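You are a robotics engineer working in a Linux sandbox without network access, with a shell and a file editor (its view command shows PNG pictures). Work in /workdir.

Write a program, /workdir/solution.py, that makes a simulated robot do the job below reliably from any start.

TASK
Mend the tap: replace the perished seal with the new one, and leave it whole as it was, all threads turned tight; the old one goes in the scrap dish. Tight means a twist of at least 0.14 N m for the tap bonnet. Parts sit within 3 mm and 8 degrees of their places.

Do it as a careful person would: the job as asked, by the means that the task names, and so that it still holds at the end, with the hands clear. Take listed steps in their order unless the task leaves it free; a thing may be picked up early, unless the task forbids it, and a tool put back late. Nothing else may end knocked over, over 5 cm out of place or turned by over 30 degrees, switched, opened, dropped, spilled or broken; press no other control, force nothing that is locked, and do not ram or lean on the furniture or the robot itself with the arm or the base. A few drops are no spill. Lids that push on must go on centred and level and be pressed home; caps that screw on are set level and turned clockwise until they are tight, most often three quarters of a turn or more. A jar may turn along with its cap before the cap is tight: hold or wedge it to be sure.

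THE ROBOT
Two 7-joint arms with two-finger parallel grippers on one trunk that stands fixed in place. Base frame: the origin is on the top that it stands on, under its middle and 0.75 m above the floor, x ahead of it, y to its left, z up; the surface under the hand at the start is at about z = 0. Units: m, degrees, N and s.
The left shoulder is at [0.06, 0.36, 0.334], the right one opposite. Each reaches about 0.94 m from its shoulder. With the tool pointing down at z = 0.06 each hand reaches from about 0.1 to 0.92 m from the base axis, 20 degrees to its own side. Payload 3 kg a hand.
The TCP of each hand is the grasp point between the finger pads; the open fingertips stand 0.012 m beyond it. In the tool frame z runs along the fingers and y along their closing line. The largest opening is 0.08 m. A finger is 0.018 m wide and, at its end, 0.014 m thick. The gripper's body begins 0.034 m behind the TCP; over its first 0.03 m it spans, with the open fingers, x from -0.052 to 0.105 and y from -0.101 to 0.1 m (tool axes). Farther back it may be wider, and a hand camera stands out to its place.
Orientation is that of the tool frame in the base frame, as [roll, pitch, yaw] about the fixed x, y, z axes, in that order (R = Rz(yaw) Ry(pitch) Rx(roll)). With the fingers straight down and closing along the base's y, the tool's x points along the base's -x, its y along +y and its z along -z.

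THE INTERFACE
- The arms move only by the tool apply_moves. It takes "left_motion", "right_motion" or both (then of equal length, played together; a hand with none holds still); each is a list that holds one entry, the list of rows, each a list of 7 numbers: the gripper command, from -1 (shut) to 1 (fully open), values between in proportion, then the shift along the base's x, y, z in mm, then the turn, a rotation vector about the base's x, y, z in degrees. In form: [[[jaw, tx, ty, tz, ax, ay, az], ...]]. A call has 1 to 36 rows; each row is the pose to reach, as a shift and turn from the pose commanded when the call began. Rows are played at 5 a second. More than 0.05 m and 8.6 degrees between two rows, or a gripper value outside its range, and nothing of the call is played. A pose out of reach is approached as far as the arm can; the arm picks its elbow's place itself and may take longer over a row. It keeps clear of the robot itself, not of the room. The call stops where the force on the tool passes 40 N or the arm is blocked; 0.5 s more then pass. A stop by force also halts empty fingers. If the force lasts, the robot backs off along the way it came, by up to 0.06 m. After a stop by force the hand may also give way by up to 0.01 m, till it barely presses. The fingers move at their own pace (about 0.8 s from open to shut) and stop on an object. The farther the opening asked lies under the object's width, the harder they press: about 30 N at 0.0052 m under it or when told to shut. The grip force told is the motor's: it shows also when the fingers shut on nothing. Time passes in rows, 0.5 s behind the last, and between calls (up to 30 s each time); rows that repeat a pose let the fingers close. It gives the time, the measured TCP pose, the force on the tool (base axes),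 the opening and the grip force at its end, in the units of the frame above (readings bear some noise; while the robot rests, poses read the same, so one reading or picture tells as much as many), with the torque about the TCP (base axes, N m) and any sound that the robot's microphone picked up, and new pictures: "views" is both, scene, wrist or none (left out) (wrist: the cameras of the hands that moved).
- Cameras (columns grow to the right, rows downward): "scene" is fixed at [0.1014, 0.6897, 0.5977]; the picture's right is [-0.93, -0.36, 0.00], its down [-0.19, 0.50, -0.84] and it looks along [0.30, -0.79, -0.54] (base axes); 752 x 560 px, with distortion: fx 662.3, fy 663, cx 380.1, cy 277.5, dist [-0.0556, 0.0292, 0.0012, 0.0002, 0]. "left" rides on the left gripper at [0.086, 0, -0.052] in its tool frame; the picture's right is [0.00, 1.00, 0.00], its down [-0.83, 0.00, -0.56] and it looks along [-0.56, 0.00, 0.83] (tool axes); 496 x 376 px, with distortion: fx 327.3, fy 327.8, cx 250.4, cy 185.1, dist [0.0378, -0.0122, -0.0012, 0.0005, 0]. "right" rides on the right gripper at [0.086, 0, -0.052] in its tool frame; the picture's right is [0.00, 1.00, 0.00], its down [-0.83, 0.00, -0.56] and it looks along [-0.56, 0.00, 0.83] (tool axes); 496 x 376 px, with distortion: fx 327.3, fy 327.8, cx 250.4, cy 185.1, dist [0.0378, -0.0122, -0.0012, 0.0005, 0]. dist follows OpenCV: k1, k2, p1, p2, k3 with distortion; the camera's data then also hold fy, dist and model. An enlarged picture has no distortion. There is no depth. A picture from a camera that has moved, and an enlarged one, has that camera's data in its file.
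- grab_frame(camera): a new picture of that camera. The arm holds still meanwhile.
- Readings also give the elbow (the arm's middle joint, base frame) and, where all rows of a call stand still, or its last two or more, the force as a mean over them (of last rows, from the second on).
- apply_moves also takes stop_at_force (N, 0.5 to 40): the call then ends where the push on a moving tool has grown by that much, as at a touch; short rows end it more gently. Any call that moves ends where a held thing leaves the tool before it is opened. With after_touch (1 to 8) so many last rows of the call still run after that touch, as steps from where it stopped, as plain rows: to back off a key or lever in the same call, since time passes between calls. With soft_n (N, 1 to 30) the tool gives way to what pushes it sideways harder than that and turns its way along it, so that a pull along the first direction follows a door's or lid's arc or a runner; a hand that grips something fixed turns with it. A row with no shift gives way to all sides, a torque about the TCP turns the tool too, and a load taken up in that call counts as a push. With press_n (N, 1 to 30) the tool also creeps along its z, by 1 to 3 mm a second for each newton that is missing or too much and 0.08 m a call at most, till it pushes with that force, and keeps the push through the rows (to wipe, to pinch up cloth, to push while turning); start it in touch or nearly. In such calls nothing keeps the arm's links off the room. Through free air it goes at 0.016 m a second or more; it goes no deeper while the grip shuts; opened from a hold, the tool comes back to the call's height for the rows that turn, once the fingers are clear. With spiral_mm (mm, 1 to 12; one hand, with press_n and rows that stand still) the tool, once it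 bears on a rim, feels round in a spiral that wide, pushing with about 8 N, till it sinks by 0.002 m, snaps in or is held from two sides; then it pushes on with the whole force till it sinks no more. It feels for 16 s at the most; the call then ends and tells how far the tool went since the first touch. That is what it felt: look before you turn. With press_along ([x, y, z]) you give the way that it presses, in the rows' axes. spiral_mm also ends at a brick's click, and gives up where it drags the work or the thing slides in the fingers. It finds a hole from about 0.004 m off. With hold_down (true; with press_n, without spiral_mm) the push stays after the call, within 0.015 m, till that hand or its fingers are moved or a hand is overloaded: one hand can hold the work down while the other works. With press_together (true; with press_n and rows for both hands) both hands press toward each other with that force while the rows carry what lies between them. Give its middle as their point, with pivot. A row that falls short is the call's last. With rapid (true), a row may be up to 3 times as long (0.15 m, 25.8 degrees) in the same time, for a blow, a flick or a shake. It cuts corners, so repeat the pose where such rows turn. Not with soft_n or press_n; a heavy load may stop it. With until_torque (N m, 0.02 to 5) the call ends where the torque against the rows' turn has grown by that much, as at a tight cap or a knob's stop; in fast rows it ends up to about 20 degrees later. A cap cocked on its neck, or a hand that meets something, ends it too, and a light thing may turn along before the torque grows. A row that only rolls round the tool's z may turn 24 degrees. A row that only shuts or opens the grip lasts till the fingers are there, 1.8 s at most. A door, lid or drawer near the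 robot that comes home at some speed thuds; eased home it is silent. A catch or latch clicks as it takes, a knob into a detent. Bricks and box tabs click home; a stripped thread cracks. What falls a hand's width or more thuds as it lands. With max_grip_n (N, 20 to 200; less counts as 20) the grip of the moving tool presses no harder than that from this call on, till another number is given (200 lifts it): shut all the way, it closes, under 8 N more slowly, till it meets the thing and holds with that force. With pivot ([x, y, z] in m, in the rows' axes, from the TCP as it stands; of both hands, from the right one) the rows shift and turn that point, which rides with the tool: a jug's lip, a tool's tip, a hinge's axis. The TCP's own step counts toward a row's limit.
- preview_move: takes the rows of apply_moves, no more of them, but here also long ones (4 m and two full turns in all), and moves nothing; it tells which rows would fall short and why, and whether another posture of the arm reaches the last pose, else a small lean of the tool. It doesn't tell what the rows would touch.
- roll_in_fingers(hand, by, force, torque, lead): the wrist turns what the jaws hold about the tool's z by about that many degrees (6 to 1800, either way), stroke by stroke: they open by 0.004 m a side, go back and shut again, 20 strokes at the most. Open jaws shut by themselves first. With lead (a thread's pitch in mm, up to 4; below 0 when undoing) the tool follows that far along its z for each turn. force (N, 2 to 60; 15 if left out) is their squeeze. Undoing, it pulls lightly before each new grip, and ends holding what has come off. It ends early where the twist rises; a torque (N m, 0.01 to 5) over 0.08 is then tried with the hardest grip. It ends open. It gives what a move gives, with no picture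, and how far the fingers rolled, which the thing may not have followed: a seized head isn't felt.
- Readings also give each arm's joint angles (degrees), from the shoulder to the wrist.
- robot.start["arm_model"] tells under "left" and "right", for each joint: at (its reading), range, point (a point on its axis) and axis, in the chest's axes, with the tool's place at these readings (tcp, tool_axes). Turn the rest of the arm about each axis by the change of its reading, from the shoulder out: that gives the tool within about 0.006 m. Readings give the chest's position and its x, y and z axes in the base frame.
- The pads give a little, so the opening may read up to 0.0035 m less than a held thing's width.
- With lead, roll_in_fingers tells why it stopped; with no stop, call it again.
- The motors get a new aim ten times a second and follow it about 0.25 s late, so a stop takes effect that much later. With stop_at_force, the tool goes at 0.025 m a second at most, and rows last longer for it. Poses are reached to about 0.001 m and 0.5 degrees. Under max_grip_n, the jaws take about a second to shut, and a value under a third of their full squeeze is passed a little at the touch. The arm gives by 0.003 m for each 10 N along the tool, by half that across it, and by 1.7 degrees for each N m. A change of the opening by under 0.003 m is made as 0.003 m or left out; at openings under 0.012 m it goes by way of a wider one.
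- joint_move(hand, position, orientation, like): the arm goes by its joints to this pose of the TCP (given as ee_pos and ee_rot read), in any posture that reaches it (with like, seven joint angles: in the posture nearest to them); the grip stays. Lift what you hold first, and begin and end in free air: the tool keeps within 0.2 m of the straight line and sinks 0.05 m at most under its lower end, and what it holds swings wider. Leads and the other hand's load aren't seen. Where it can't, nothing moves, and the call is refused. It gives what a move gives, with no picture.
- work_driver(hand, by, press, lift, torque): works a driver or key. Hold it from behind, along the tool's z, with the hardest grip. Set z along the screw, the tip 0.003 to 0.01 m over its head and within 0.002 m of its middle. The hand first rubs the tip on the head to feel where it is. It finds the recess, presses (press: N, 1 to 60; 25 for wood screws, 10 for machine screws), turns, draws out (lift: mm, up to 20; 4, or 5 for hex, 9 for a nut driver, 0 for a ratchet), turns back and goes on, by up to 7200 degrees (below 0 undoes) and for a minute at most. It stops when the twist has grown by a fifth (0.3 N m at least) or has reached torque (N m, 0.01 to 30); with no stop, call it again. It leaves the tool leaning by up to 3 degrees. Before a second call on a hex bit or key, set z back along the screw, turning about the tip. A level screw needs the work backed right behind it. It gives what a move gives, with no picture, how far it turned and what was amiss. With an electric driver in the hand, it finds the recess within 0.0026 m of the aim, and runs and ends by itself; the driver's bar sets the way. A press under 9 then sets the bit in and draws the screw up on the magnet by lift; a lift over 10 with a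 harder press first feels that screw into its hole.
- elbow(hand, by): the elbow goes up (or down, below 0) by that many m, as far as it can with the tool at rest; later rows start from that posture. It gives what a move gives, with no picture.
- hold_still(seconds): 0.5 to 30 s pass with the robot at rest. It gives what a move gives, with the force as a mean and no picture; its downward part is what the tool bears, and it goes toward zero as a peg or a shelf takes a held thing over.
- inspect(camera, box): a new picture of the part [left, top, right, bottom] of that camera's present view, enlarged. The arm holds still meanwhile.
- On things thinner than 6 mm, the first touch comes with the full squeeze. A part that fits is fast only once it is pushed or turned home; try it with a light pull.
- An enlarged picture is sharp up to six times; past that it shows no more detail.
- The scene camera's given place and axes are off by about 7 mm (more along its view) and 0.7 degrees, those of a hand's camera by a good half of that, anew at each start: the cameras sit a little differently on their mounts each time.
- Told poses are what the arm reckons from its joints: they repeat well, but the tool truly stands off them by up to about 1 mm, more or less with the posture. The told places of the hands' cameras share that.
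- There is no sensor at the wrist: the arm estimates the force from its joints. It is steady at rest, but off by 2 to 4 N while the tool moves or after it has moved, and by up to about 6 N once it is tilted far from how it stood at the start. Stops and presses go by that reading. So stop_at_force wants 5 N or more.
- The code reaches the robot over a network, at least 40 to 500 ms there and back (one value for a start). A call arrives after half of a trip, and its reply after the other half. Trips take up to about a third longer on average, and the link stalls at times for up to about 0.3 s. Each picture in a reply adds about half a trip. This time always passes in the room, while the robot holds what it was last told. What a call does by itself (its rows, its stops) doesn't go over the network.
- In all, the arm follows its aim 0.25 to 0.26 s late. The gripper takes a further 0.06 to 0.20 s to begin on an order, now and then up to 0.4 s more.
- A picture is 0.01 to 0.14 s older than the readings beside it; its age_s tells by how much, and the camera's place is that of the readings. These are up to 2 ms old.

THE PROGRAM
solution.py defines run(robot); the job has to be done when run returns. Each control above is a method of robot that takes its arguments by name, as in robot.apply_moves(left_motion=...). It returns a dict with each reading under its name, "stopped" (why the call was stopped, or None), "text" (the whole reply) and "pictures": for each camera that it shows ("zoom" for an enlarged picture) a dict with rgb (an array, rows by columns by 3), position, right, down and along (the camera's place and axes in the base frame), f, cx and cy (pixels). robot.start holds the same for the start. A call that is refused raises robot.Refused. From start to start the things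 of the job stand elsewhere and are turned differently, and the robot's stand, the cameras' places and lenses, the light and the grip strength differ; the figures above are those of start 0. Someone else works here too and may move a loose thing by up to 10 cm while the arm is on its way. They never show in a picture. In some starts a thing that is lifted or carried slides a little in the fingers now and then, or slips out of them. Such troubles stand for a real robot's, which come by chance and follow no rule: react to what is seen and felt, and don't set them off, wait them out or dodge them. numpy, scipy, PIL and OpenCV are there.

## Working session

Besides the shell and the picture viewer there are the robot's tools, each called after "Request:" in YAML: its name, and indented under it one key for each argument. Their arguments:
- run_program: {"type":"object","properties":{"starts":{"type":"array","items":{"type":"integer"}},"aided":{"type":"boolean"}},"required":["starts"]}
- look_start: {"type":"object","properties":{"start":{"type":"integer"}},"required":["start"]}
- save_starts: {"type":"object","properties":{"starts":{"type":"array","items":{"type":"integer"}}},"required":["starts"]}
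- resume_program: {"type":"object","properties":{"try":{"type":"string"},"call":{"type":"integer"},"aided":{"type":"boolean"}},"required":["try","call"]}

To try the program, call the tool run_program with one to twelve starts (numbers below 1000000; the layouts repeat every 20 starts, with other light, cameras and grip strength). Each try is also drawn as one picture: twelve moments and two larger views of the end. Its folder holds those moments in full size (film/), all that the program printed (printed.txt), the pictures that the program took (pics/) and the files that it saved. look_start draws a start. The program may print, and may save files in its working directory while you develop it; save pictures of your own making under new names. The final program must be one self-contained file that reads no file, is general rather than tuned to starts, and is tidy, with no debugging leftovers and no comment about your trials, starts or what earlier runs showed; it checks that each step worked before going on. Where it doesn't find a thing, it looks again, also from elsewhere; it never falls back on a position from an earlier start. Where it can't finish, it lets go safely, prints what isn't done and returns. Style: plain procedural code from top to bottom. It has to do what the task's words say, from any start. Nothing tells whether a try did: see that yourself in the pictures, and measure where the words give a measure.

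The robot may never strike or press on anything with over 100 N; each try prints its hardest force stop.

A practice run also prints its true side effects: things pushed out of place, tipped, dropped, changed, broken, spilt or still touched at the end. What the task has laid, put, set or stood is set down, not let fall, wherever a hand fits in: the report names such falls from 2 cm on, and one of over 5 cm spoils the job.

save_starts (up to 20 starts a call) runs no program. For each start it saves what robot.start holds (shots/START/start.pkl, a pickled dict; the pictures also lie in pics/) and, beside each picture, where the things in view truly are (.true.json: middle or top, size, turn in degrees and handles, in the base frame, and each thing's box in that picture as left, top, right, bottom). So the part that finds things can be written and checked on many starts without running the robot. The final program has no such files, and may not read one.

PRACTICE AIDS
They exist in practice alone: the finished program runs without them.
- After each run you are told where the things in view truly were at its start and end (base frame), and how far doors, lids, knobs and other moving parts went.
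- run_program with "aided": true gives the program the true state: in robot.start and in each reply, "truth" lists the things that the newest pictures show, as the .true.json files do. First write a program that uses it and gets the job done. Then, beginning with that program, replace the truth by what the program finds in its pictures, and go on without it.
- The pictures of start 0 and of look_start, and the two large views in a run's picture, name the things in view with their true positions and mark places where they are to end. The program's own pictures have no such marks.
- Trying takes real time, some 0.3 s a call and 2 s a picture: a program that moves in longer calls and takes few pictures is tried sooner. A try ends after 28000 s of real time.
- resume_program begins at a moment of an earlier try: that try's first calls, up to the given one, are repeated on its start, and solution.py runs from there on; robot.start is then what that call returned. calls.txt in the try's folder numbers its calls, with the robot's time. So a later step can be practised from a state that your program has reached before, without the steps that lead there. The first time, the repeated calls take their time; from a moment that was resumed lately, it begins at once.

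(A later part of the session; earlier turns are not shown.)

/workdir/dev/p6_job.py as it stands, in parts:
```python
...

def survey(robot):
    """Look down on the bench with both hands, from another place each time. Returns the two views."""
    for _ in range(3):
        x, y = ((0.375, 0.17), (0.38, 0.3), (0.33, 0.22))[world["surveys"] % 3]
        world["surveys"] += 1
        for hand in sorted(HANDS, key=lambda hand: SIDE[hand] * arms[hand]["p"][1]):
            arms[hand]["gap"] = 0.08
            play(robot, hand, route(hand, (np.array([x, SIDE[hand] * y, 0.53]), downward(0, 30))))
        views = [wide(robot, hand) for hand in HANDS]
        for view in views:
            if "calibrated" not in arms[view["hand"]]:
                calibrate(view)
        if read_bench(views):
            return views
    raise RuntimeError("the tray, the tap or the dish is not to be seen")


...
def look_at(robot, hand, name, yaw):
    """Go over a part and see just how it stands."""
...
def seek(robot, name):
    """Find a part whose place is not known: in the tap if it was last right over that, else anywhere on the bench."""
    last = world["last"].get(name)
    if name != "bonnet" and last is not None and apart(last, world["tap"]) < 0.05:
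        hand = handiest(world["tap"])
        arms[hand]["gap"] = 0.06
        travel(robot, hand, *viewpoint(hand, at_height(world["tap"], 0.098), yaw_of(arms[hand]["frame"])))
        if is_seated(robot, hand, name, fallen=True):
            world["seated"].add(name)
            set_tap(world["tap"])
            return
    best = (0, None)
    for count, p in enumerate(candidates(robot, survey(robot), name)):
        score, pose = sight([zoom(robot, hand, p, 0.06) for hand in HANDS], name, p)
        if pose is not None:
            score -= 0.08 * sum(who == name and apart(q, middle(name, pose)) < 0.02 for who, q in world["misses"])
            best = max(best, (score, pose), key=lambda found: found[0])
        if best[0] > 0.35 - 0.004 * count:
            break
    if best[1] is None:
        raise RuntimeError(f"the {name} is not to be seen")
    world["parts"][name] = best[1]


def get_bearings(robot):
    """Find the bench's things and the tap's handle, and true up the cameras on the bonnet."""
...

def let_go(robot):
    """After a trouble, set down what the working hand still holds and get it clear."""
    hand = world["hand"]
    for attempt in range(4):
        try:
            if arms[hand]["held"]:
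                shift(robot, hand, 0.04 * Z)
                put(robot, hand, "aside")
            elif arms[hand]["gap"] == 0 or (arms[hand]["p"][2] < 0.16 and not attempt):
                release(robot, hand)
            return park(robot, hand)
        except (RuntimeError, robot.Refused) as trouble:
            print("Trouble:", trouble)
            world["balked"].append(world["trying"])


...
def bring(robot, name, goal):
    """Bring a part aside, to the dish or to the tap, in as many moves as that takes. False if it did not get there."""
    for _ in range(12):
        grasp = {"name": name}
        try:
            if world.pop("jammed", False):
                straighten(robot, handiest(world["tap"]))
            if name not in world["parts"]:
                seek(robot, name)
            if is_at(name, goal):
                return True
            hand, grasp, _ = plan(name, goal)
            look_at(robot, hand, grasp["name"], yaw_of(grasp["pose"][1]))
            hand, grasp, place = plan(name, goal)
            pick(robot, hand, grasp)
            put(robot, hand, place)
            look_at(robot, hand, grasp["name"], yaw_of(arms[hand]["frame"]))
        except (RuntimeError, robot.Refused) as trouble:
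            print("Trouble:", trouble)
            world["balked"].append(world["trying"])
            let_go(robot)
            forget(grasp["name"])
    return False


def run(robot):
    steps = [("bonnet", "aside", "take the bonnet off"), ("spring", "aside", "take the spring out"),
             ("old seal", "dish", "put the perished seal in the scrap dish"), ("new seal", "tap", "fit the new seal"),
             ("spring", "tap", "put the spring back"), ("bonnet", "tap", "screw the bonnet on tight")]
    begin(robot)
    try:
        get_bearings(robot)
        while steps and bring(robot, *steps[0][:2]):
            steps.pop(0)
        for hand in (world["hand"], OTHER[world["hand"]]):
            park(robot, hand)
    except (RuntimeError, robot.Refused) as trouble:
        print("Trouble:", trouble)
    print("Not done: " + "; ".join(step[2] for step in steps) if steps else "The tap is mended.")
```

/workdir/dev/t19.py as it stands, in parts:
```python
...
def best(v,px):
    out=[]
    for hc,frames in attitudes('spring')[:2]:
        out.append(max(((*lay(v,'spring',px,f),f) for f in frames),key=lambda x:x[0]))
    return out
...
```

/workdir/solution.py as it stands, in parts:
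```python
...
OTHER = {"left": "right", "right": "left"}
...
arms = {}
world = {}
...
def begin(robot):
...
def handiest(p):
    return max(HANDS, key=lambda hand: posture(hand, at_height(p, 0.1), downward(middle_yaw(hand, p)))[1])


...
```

Request:
run_program:
  starts: [22,24,25,26,28,29,30,31]
  aided: true

```text
start 22: the program ran to its end; ended at 529 s after 222 calls; force stops 0; side effects: none; picture: runs/039_start22/film.png
truly, at the start (base frame, m): tap stand middle [0.251, -0.014, 0.049], turned -77.0 degrees; new seal middle [0.198, -0.262, 0.028], turned 49.0 degrees; tap bonnet middle [0.243, -0.016, 0.117], turned -77.0 degrees; tap scrap top [0.163, 0.138, 0.009], turned -81.0 degrees; tap leaflet middle [0.525, -0.028, 0.133], turned -92.0 degrees; tap kit tray middle [0.234, -0.022, 0.007], turned -81.0 degrees
truly, at the end (base frame, m): tap stand middle [0.25, -0.014, 0.049], turned -77.0 degrees; new seal middle [0.243, -0.015, 0.098], turned 120.0 degrees; tap spring middle [0.243, -0.016, 0.098], turned -104.0 degrees; tap bonnet middle [0.243, -0.016, 0.117], turned 104.0 degrees; perished seal middle [0.162, 0.137, 0.032], turned -60.0 degrees; tap scrap top [0.163, 0.138, 0.009], turned -81.0 degrees
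FAULT bonnet [0.2727, -0.1639, 0.125]
Trouble: the bonnet slipped out of the fingers
The tap is mended.
real s 751 cpu 31

start 24: the program ran to its end; ended at 450 s after 207 calls; force stops 0; side effects: none; picture: runs/039_start24/film.png
truly, at the start (base frame, m): tap stand middle [0.379, -0.061, 0.049], turned -75.0 degrees; new seal middle [0.204, -0.172, 0.023], turned 28.0 degrees; tap bonnet middle [0.372, -0.063, 0.117], turned -75.0 degrees; tap scrap top [0.31, 0.126, 0.009], turned -88.0 degrees; tap leaflet middle [0.617, -0.232, 0.133], turned -88.0 degrees; tap kit tray middle [0.361, -0.042, 0.007], turned -88.0 degrees
truly, at the end (base frame, m): tap stand middle [0.38, -0.061, 0.049], turned -75.0 degrees; new seal middle [0.373, -0.063, 0.098], turned 29.0 degrees; tap spring middle [0.372, -0.063, 0.098], turned -77.0 degrees; tap bonnet middle [0.372, -0.063, 0.117], turned -75.0 degrees; perished seal middle [0.311, 0.123, 0.032], turned -79.0 degrees; tap scrap top [0.31, 0.126, 0.009], turned -88.0 degrees
FAULT spring [0.3831, -0.0063, 0.1444]
Trouble: the spring slipped out of the fingers
The tap is mended.
real s 645 cpu 40

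start 25: the program ran to its end; ended at 514 s after 221 calls; force stops 0; side effects: none; picture: runs/039_start25/film.png
truly, at the start (base frame, m): tap stand middle [0.333, -0.021, 0.049], turned -105.0 degrees; new seal middle [0.188, -0.037, 0.023], turned -108.0 degrees; tap bonnet middle [0.325, -0.019, 0.117], turned -105.0 degrees; tap scrap top [0.263, 0.14, 0.009], turned -86.0 degrees; tap leaflet middle [0.577, 0.058, 0.133], turned -91.0 degrees; scrap dish middle [0.263, 0.14, 0.016], turned -86.0 degrees
truly, at the end (base frame, m): tap stand middle [0.332, -0.021, 0.049], turned -105.0 degrees; new seal middle [0.325, -0.019, 0.098], turned -106.0 degrees; tap spring middle [0.325, -0.019, 0.098], turned -161.0 degrees; tap bonnet middle [0.325, -0.019, 0.117], turned -107.0 degrees; perished seal middle [0.26, 0.14, 0.032], turned -105.0 degrees; tap scrap top [0.264, 0.14, 0.009], turned -86.0 degrees
FAULT spring [0.3558, 0.1244, 0.0499]
Trouble: the spring slipped out of the fingers
The tap is mended.
real s 686 cpu 29

start 26: the program ran to its end; ended at 524 s after 205 calls; force stops 0; side effects: none; picture: runs/039_start26/film.png
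truly, at the start (base frame, m): tap stand middle [0.394, 0.096, 0.049], turned -77.0 degrees; new seal middle [0.293, -0.109, 0.028], turned -154.0 degrees; tap bonnet middle [0.386, 0.095, 0.117], turned -77.0 degrees; tap leaflet middle [0.619, 0.017, 0.133], turned -90.0 degrees; scrap dish middle [0.32, 0.255, 0.016], turned -91.0 degrees
truly, at the end (base frame, m): tap stand middle [0.394, 0.097, 0.049], turned -77.0 degrees; new seal middle [0.386, 0.096, 0.098], turned -154.0 degrees; tap spring middle [0.387, 0.095, 0.098], turned -136.0 degrees; tap bonnet middle [0.387, 0.095, 0.117], turned -77.0 degrees; perished seal middle [0.32, 0.252, 0.032], turned -91.0 degrees; tap scrap top [0.32, 0.255, 0.009], turned -91.0 degrees
FAULT bonnet [0.4044, 0.2492, 0.1004]
Trouble: the bonnet slipped out of the fingers
The tap is mended.
real s 712 cpu 29

start 28: the program ran to its end; ended at 604 s after 249 calls; force stops 0; side effects: none; picture: runs/039_start28/film.png
truly, at the start (base frame, m): tap stand middle [0.308, -0.007, 0.049], turned -106.0 degrees; new seal middle [0.231, -0.213, 0.028], turned -160.0 degrees; tap bonnet middle [0.301, -0.005, 0.117], turned -106.0 degrees; tap scrap top [0.294, 0.14, 0.009], turned -92.0 degrees; tap leaflet middle [0.61, -0.038, 0.133], turned -84.0 degrees; scrap dish middle [0.294, 0.14, 0.016], turned -92.0 degrees; tap kit tray middle [0.333, -0.032, 0.007], turned -92.0 degrees
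truly, at the end (base frame, m): tap stand middle [0.308, -0.01, 0.049], turned -107.0 degrees; tap bonnet middle [0.301, -0.007, 0.117], turned 73.0 degrees; perished seal middle [0.293, 0.135, 0.032], turned -155.0 degrees; tap scrap top [0.294, 0.137, 0.009], turned -92.0 degrees
FAULT old seal [0.2947, 0.0836, 0.124]
Trouble: the old seal slipped out of the fingers
The tap is mended.
real s 849 cpu 77

start 29: the program ran to its end; ended at 483 s after 226 calls; force stops 0; side effects: none; picture: runs/039_start29/film.png
truly, at the start (base frame, m): tap stand middle [0.375, -0.043, 0.049], turned -90.0 degrees; new seal middle [0.27, -0.087, 0.028], turned 172.0 degrees; tap bonnet middle [0.367, -0.043, 0.117], turned -90.0 degrees; tap scrap top [0.272, 0.107, 0.009], turned -84.0 degrees; tap leaflet middle [0.614, 0.015, 0.133], turned -87.0 degrees; tap kit tray middle [0.335, -0.057, 0.007], turned -84.0 degrees
truly, at the end (base frame, m): tap stand middle [0.374, -0.042, 0.049], turned -90.0 degrees; tap spring middle [0.367, -0.043, 0.098], turned -125.0 degrees; tap bonnet middle [0.367, -0.042, 0.117], turned -91.0 degrees; perished seal middle [0.271, 0.107, 0.032], turned -89.0 degrees; tap scrap top [0.272, 0.108, 0.009], turned -84.0 degrees
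FAULT new seal [0.2698, -0.0865, 0.0921]
Trouble: the new seal slipped out of the fingers
The tap is mended.
real s 729 cpu 66

start 30: the program ran to its end; ended at 355 s after 168 calls; force stops 0; side effects: none; picture: runs/039_start30/film.png
truly, at the start (base frame, m): tap stand middle [0.373, -0.009, 0.049], turned -85.0 degrees; new seal middle [0.339, -0.244, 0.028], turned 11.0 degrees; tap bonnet middle [0.366, -0.009, 0.117], turned -85.0 degrees; tap scrap top [0.298, 0.161, 0.009], turned -89.0 degrees; tap leaflet middle [0.621, 0.088, 0.133], turned -87.0 degrees; scrap dish middle [0.298, 0.161, 0.016], turned -89.0 degrees; tap kit tray middle [0.345, -0.009, 0.007], turned -89.0 degrees
truly, at the end (base frame, m): tap stand middle [0.373, -0.008, 0.049], turned -85.0 degrees; new seal middle [0.366, -0.01, 0.098], turned 11.0 degrees; tap spring middle [0.366, -0.01, 0.098], turned -60.0 degrees; tap bonnet middle [0.366, -0.009, 0.117], turned -86.0 degrees; perished seal middle [0.296, 0.162, 0.032], turned -85.0 degrees; tap scrap top [0.298, 0.161, 0.009], turned -89.0 degrees
The tap is mended.
real s 516 cpu 19

start 31: the program ran to its end; ended at 443 s after 199 calls; force stops 0; side effects: none; picture: runs/039_start31/film.png
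truly, at the start (base frame, m): tap stand middle [0.321, 0.088, 0.049], turned -103.0 degrees; new seal middle [0.193, -0.154, 0.028], turned -178.0 degrees; tap bonnet middle [0.313, 0.09, 0.117], turned -103.0 degrees; tap scrap top [0.257, 0.25, 0.009], turned -91.0 degrees; tap leaflet middle [0.551, 0.014, 0.133], turned -86.0 degrees; scrap dish middle [0.257, 0.25, 0.016], turned -91.0 degrees
truly, at the end (base frame, m): tap stand middle [0.321, 0.089, 0.049], turned -103.0 degrees; new seal middle [0.314, 0.091, 0.098], turned -178.0 degrees; tap spring middle [0.315, 0.09, 0.098], turned -103.0 degrees; tap bonnet middle [0.314, 0.09, 0.117], turned -105.0 degrees; perished seal middle [0.259, 0.252, 0.032], turned -119.0 degrees; tap scrap top [0.258, 0.251, 0.009], turned -91.0 degrees
FAULT old seal [0.26, 0.2524, 0.0872]
Trouble: the old seal slipped out of the fingers
The tap is mended.
real s 603 cpu 24
```

```bash
cd /workdir/dev; export OMP_NUM_THREADS=1 OPENBLAS_NUM_THREADS=1; grep -l crack ../runs/*/trace.txt; python - <<'E'
s=open('p6_job.py').read()
s=s.replace('''        hand = handiest(world["tap"])
        arms[hand]["gap"] = 0.06
''','''        survey(robot)
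        hand = handiest(world["tap"])
        arms[hand]["gap"] = 0.06
''')
s=s.replace('''    world["parts"][name] = best[1]
''','''    world["parts"][name] = best[1]
    look_at(robot, handiest(best[1][0]), name, 0)
''')
s=s.replace('''            if world.pop("jammed", False):''','''            if "handle" not in world:
                get_bearings(robot)
            if world.pop("jammed", False):''')
i=s.index('    begin(robot)\n')
s=s[:i]+'''    begin(robot)
    while steps and bring(robot, *steps[0][:2]):
        steps.pop(0)
    for hand in (world["hand"], OTHER[world["hand"]]):
        let_go(robot, hand)
    print("Not done: " + "; ".join(step[2] for step in steps) if steps else "The tap is mended.")
'''
s=s.replace('''def let_go(robot):
    """After a trouble, set down what the working hand still holds and get it clear."""
    hand = world["hand"]
''','''def let_go(robot, hand):
    """Set down what a hand still holds and get it clear."""
''')
s=s.replace('            let_go(robot)\n','            let_go(robot, world["hand"])\n')
open('p6_job.py','w').write(s)
E
cd /workdir; python final.py; awk 'length>130{print FILENAME": "FNR": "length}' dev/p[1-6]*.py | wc -l;  awk 'length>120' solution.py | wc -l; which black ruff autopep8 yapf pyflakes
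```

```text
unused set() undefined set() lines 1412 longest 147
standing unused {'points'}
19
56which: no black in (/usr/local/sbin:/usr/local/bin:/usr/sbin:/usr/bin:/sbin:/bin)
which: no ruff in (/usr/local/sbin:/usr/local/bin:/usr/sbin:/usr/bin:/sbin:/bin)
which: no autopep8 in (/usr/local/sbin:/usr/local/bin:/usr/sbin:/usr/bin:/sbin:/bin)
which: no yapf in (/usr/local/sbin:/usr/local/bin:/usr/sbin:/usr/bin:/sbin:/bin)
which: no pyflakes in (/usr/local/sbin:/usr/local/bin:/usr/sbin:/usr/bin:/sbin:/bin)
```

```bash
cd /workdir/dev; awk 'length>120 && $0 !~ /^ *note\(/ {print substr(FILENAME,1,2)":"FNR": "$0}' p[1-6]*.py
```

```text
p1:142:         rows = [[arm["gap"] / 0.04 - 1, *(1000 * (p - p0)).tolist(), *turn_between(frame0, frame).tolist()] for p, frame in part]
p2:8:     view = {"hand": hand, "tool": (arm["p"], arm["frame"]), "rgb": picture["rgb"], "dist": np.array(picture.get("dist", np.zeros(5))),
p2:9:             "focal": np.array([picture["f"], picture.get("fy", picture["f"])]), "centre": np.array([picture["cx"], picture["cy"]])}
p2:56:     return np.dstack([logs[..., 0] - logs[..., 1] - cast[0], logs[..., 2] - logs[..., 1] - cast[1], logs[..., 1]]).astype(np.float32)
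p2:79:     return cv2.morphologyEx(mask.astype(np.uint8), cv2.MORPH_OPEN, cv2.getStructuringElement(cv2.MORPH_ELLIPSE, (size, size))) > 0
p3:20:     return {"profile": np.array(profile) / 1000, "section": cv2.erode(section, np.ones((3, 3), np.uint8)), "block": block}
p3:38:         flat, others = (((p - eye) @ across.T / ((p - eye) @ eye)[:, None]).astype(np.float32) for p in (shape["block"], rows[:, :3]))
p3:43:     rays = rows[:, None, :3] + np.geomspace(0.0006, 0.06, 26)[:, None] * ((eye - rows[:, :3]) / np.linalg.norm(eye))[:, None]
p3:73:     edge = np.maximum(contrast(view, pixels, normals, blur) - contrast(view, pixels, normals[:, ::-1] * (1, -1), blur), 0)
p3:99:             slopes.append(np.array([((project(view, q + local @ f.T) - pixels) * normals).sum(1) for q, f in nudged]).T * 100 / scale)
p3:156: GRID = np.stack(np.meshgrid(np.arange(0.02, 0.58, CELL), np.arange(-0.56, 0.56, CELL), [TRAY_Z], indexing="ij"), -1)[:, :, 0]
p3:173:     return np.select([inset(name, points) > 0 for name in ("plate", "dish", "tray")], [PLATE_Z, DISH_Z, TRAY_Z], 0.0)[()]
p3:195:     """The tints of the bench as seen from above, each cell from the camera most nearly over it, and its uneven cells."""
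p3:210:     """Find the tray, the tap, the dish and the leaflet, with the wall behind it, in overhead views. False if one is missing."""
p4:11: BONNET = lathe([(0, 0), (18.2, 0), (18.3, 21.6), (13.3, 31), (9.1, 34), (9.1, 44.2), (0, 44.2)], rounded(HANDLE, 0.0015))
p4:25: PARTS = {"bonnet": dict(shape=BONNET, colour="red", height=0.072, mark=0.058, grip=0.06, holds=(0.024, 0.06), seat=0.081),
p4:27:          "old seal": dict(shape=SEAL, colour="brown", height=0.046, mark=0.017, grip=0.033, holds=(0.008, 0.033), seat=NECK_Z),
p4:28:          "new seal": dict(shape=SEAL, colour="blue", height=0.046, mark=0.007, grip=0.033, holds=(0.033, 0.008), seat=NECK_Z)}
p4:34:     radii, heights = strokes(*(np.insert(ends, 1, 0, 1) for ends in (shape["profile"][1:-2], shape["profile"][2:-1])), 0.005)[:, [0, 2]].T
p4:70:     lines = cv2.GaussianBlur(np.dstack([xx * xx + yy * yy + 2 * xy * xy, xx * xx - yy * yy, 2 * xy * (xx + yy)]), (0, 0), 0.0003 * scale)
p4:87:         cv2.polylines(drawn, [np.round(16 * path).astype(np.int32)], False, 255, max(1, round(0.0008 * scale)), cv2.LINE_AA, 4)
p4:88:         _, score, _, corner = cv2.minMaxLoc(cv2.matchTemplate(patch, grain(drawn / 500, scale), cv2.TM_CCOEFF_NORMED) - 0.2)
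p4:102:         return [(0, lot([0], step=12, full=180)), (0.01, lot([100]) + lot([91], spin=0)), (0.05, lot([15, 35, 60, 78, 90, 112]))]
p4:156:         score, pose = find_level(view, BONNET, at_height(world["tap"], PARTS["bonnet"]["seat"]), range(0, 180, 10), 0.016, 0.0008)
p4:177:         light = sample(view, p + np.array([turn(Z, a) @ front + lattice([0], [0], np.linspace(0.008, 0.02, 25)) for a in (-15, 0, 15)]))[..., 2]
p4:211:         score, p = match_edges(view, SEAL, foot, tool @ np.diag([1, 0.85, 1]) @ held["frame"], drops[:, None] * tool[:, 2])
p5:5: # The fingertips, the fingers, the gripper's body, the box on its back, its camera (two) and the wrist in the tool frame:
p5:11:                  ring(0.008, np.linspace(0.02, 0.075, 9), 8) @ turn(Y, 90).T + 0.068 * Z, ring(0.007, [0.034, 0.042], 8),
p5:14: SHOULDER = np.vstack([ring(0.11, np.linspace(0, 0.21, 8)), *(ring(0.09, np.linspace(0.24, 0.42, 7), 16) + y * Y for y in (-0.045, 0.045))])
p5:30:     points += [world[name][0] + rim_of(name, inward)[:, :3] @ world[name][1].T for name in RIMS for inward in (0, 0.004)]
p5:65:     """Poses that take a hand and its load to a pose: straight if that is clear, else over the top or by way of the middle."""
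p5:77:             stops = [start, (at_height(start[0], max(start[0][2], z)), start[1]), *via, (at_height(end[0], max(end[0][2], z)), end[1]), end]
p5:78:             poses = [pose for a, b in zip(stops, stops[1:]) for pose in line(hand, a, b, 0.025 if arm["held"] else 0.04)]
p5:99:     return {"name": name, "pose": (p, frame), "p": (pose[0] - p) @ frame, "frame": frame.T @ pose[1], "kind": kind, "cost": cost,
p5:104:     """The ways to take a part. The kinds: straight from above, slanting, across a lying part, and loose for just moving it."""
p5:112:     for foot, frame in [(foot, frame)] + [(foot + part["height"] * frame[:, 2], frame @ turn(Y, 180))] * (name == "spring"):
p5:116:             for (rank, along), offset in product(enumerate(part["holds"]), (0 * Z, 0.008 * Z, 0.016 * Z, edgewise, -edgewise)):
p5:118:                 cost = 0.7 * rank + abs(lean) / 100 + 2 * (not across) + 3 * abs(np.sin(np.radians(2 * spin))) + 150 * np.linalg.norm(offset)
p5:120:                     yield grasp_of(name, (foot, frame), p, tool, ("across", lean, spin, along) if across else ("loose", lean), cost)
p5:124:     """A few places for a part, on or next to the tray, that these hands reach, with this much room round them, each with its cost."""
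p5:125:     points = np.vstack([obstacles(name)] + [at_height(pose[0], 0.05) for other, pose in world["parts"].items() if other != name])
p5:144:     return 3 * sum(hand == who and np.linalg.norm(p - q) < 0.02 and np.linalg.norm(frame - f) < 0.6 for who, q, f in world["balked"])
p5:158:     return [(cost, spot - turn(Z, yaw) @ centre, turn(Z, yaw) @ attitude) for spot, cost in spots for yaw in range(0, 360, 15)]
p5:185:     """The berths in which a lying part may be laid, with the cost of standing it up from there if its goal needs that."""
p5:190:     return [(cost + min((later + access(hand, points, *carrier(grasp, *pose), grasp["gap"], 15) for later, hand, grasp in ways), default=0), *pose)
p5:206:         ways.append((0, "dish", berths(name, [(at_height(p + y * frame[:, 1], DISH_Z), 30 * abs(y)) for y in (0, -0.022, 0.022)], attitude)))
p5:220:     """The hand and the grasp for the easiest move that brings a part nearer to its goal; None, None if there is no way."""
p5:226:             cost = grasp["cost"] + 0.6 * (hand != world["hand"]) + abs(wrap(yaw_of(frame) - yaw_of(arms[hand]["frame"]))) / 1000
p5:228:             cost += in_tap * balked(hand, p, frame) + access(hand, points, p + 0.035 * in_tap * Z, frame, grasp["gap"], so_far - cost)
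p5:244:     """The hand, the grasp and the goal of the next move: of this part, or first of a loose one that is in the hand's way."""
p5:248:         room = clearances(points, *grasp["pose"], grasp["gap"]) if grasp else apart(points, world["parts"][name][0]) - 0.05
p6:108:             for p in [p for p in places if inset("tray", p) > -0.16 and p[0] < np.interp(p[1], *world["fence"].T[1::-1])][:5]:
p6:214:     """Turn the gripped bonnet till it lifts. A thread that has only just caught must be turned in a little before it comes off."""
p6:303:     """Lower the held part into the tap; where it meets a rim too early, feel for the way in or try a little to the side.
p6:307:     clear, home, leeway = {"new seal": (0.101, NECK_Z, 0.005), "spring": (0.128, 0.087, 0.0045), "bonnet": (0.128, 0.087, 0.0035)}[name]
p6:349:         patch = at_height(middle(name, carried(held, p, frame)), 0) + np.vstack([ring(r, TRAY_Z) for r in (0.005, 0.012, 0.02)])
```

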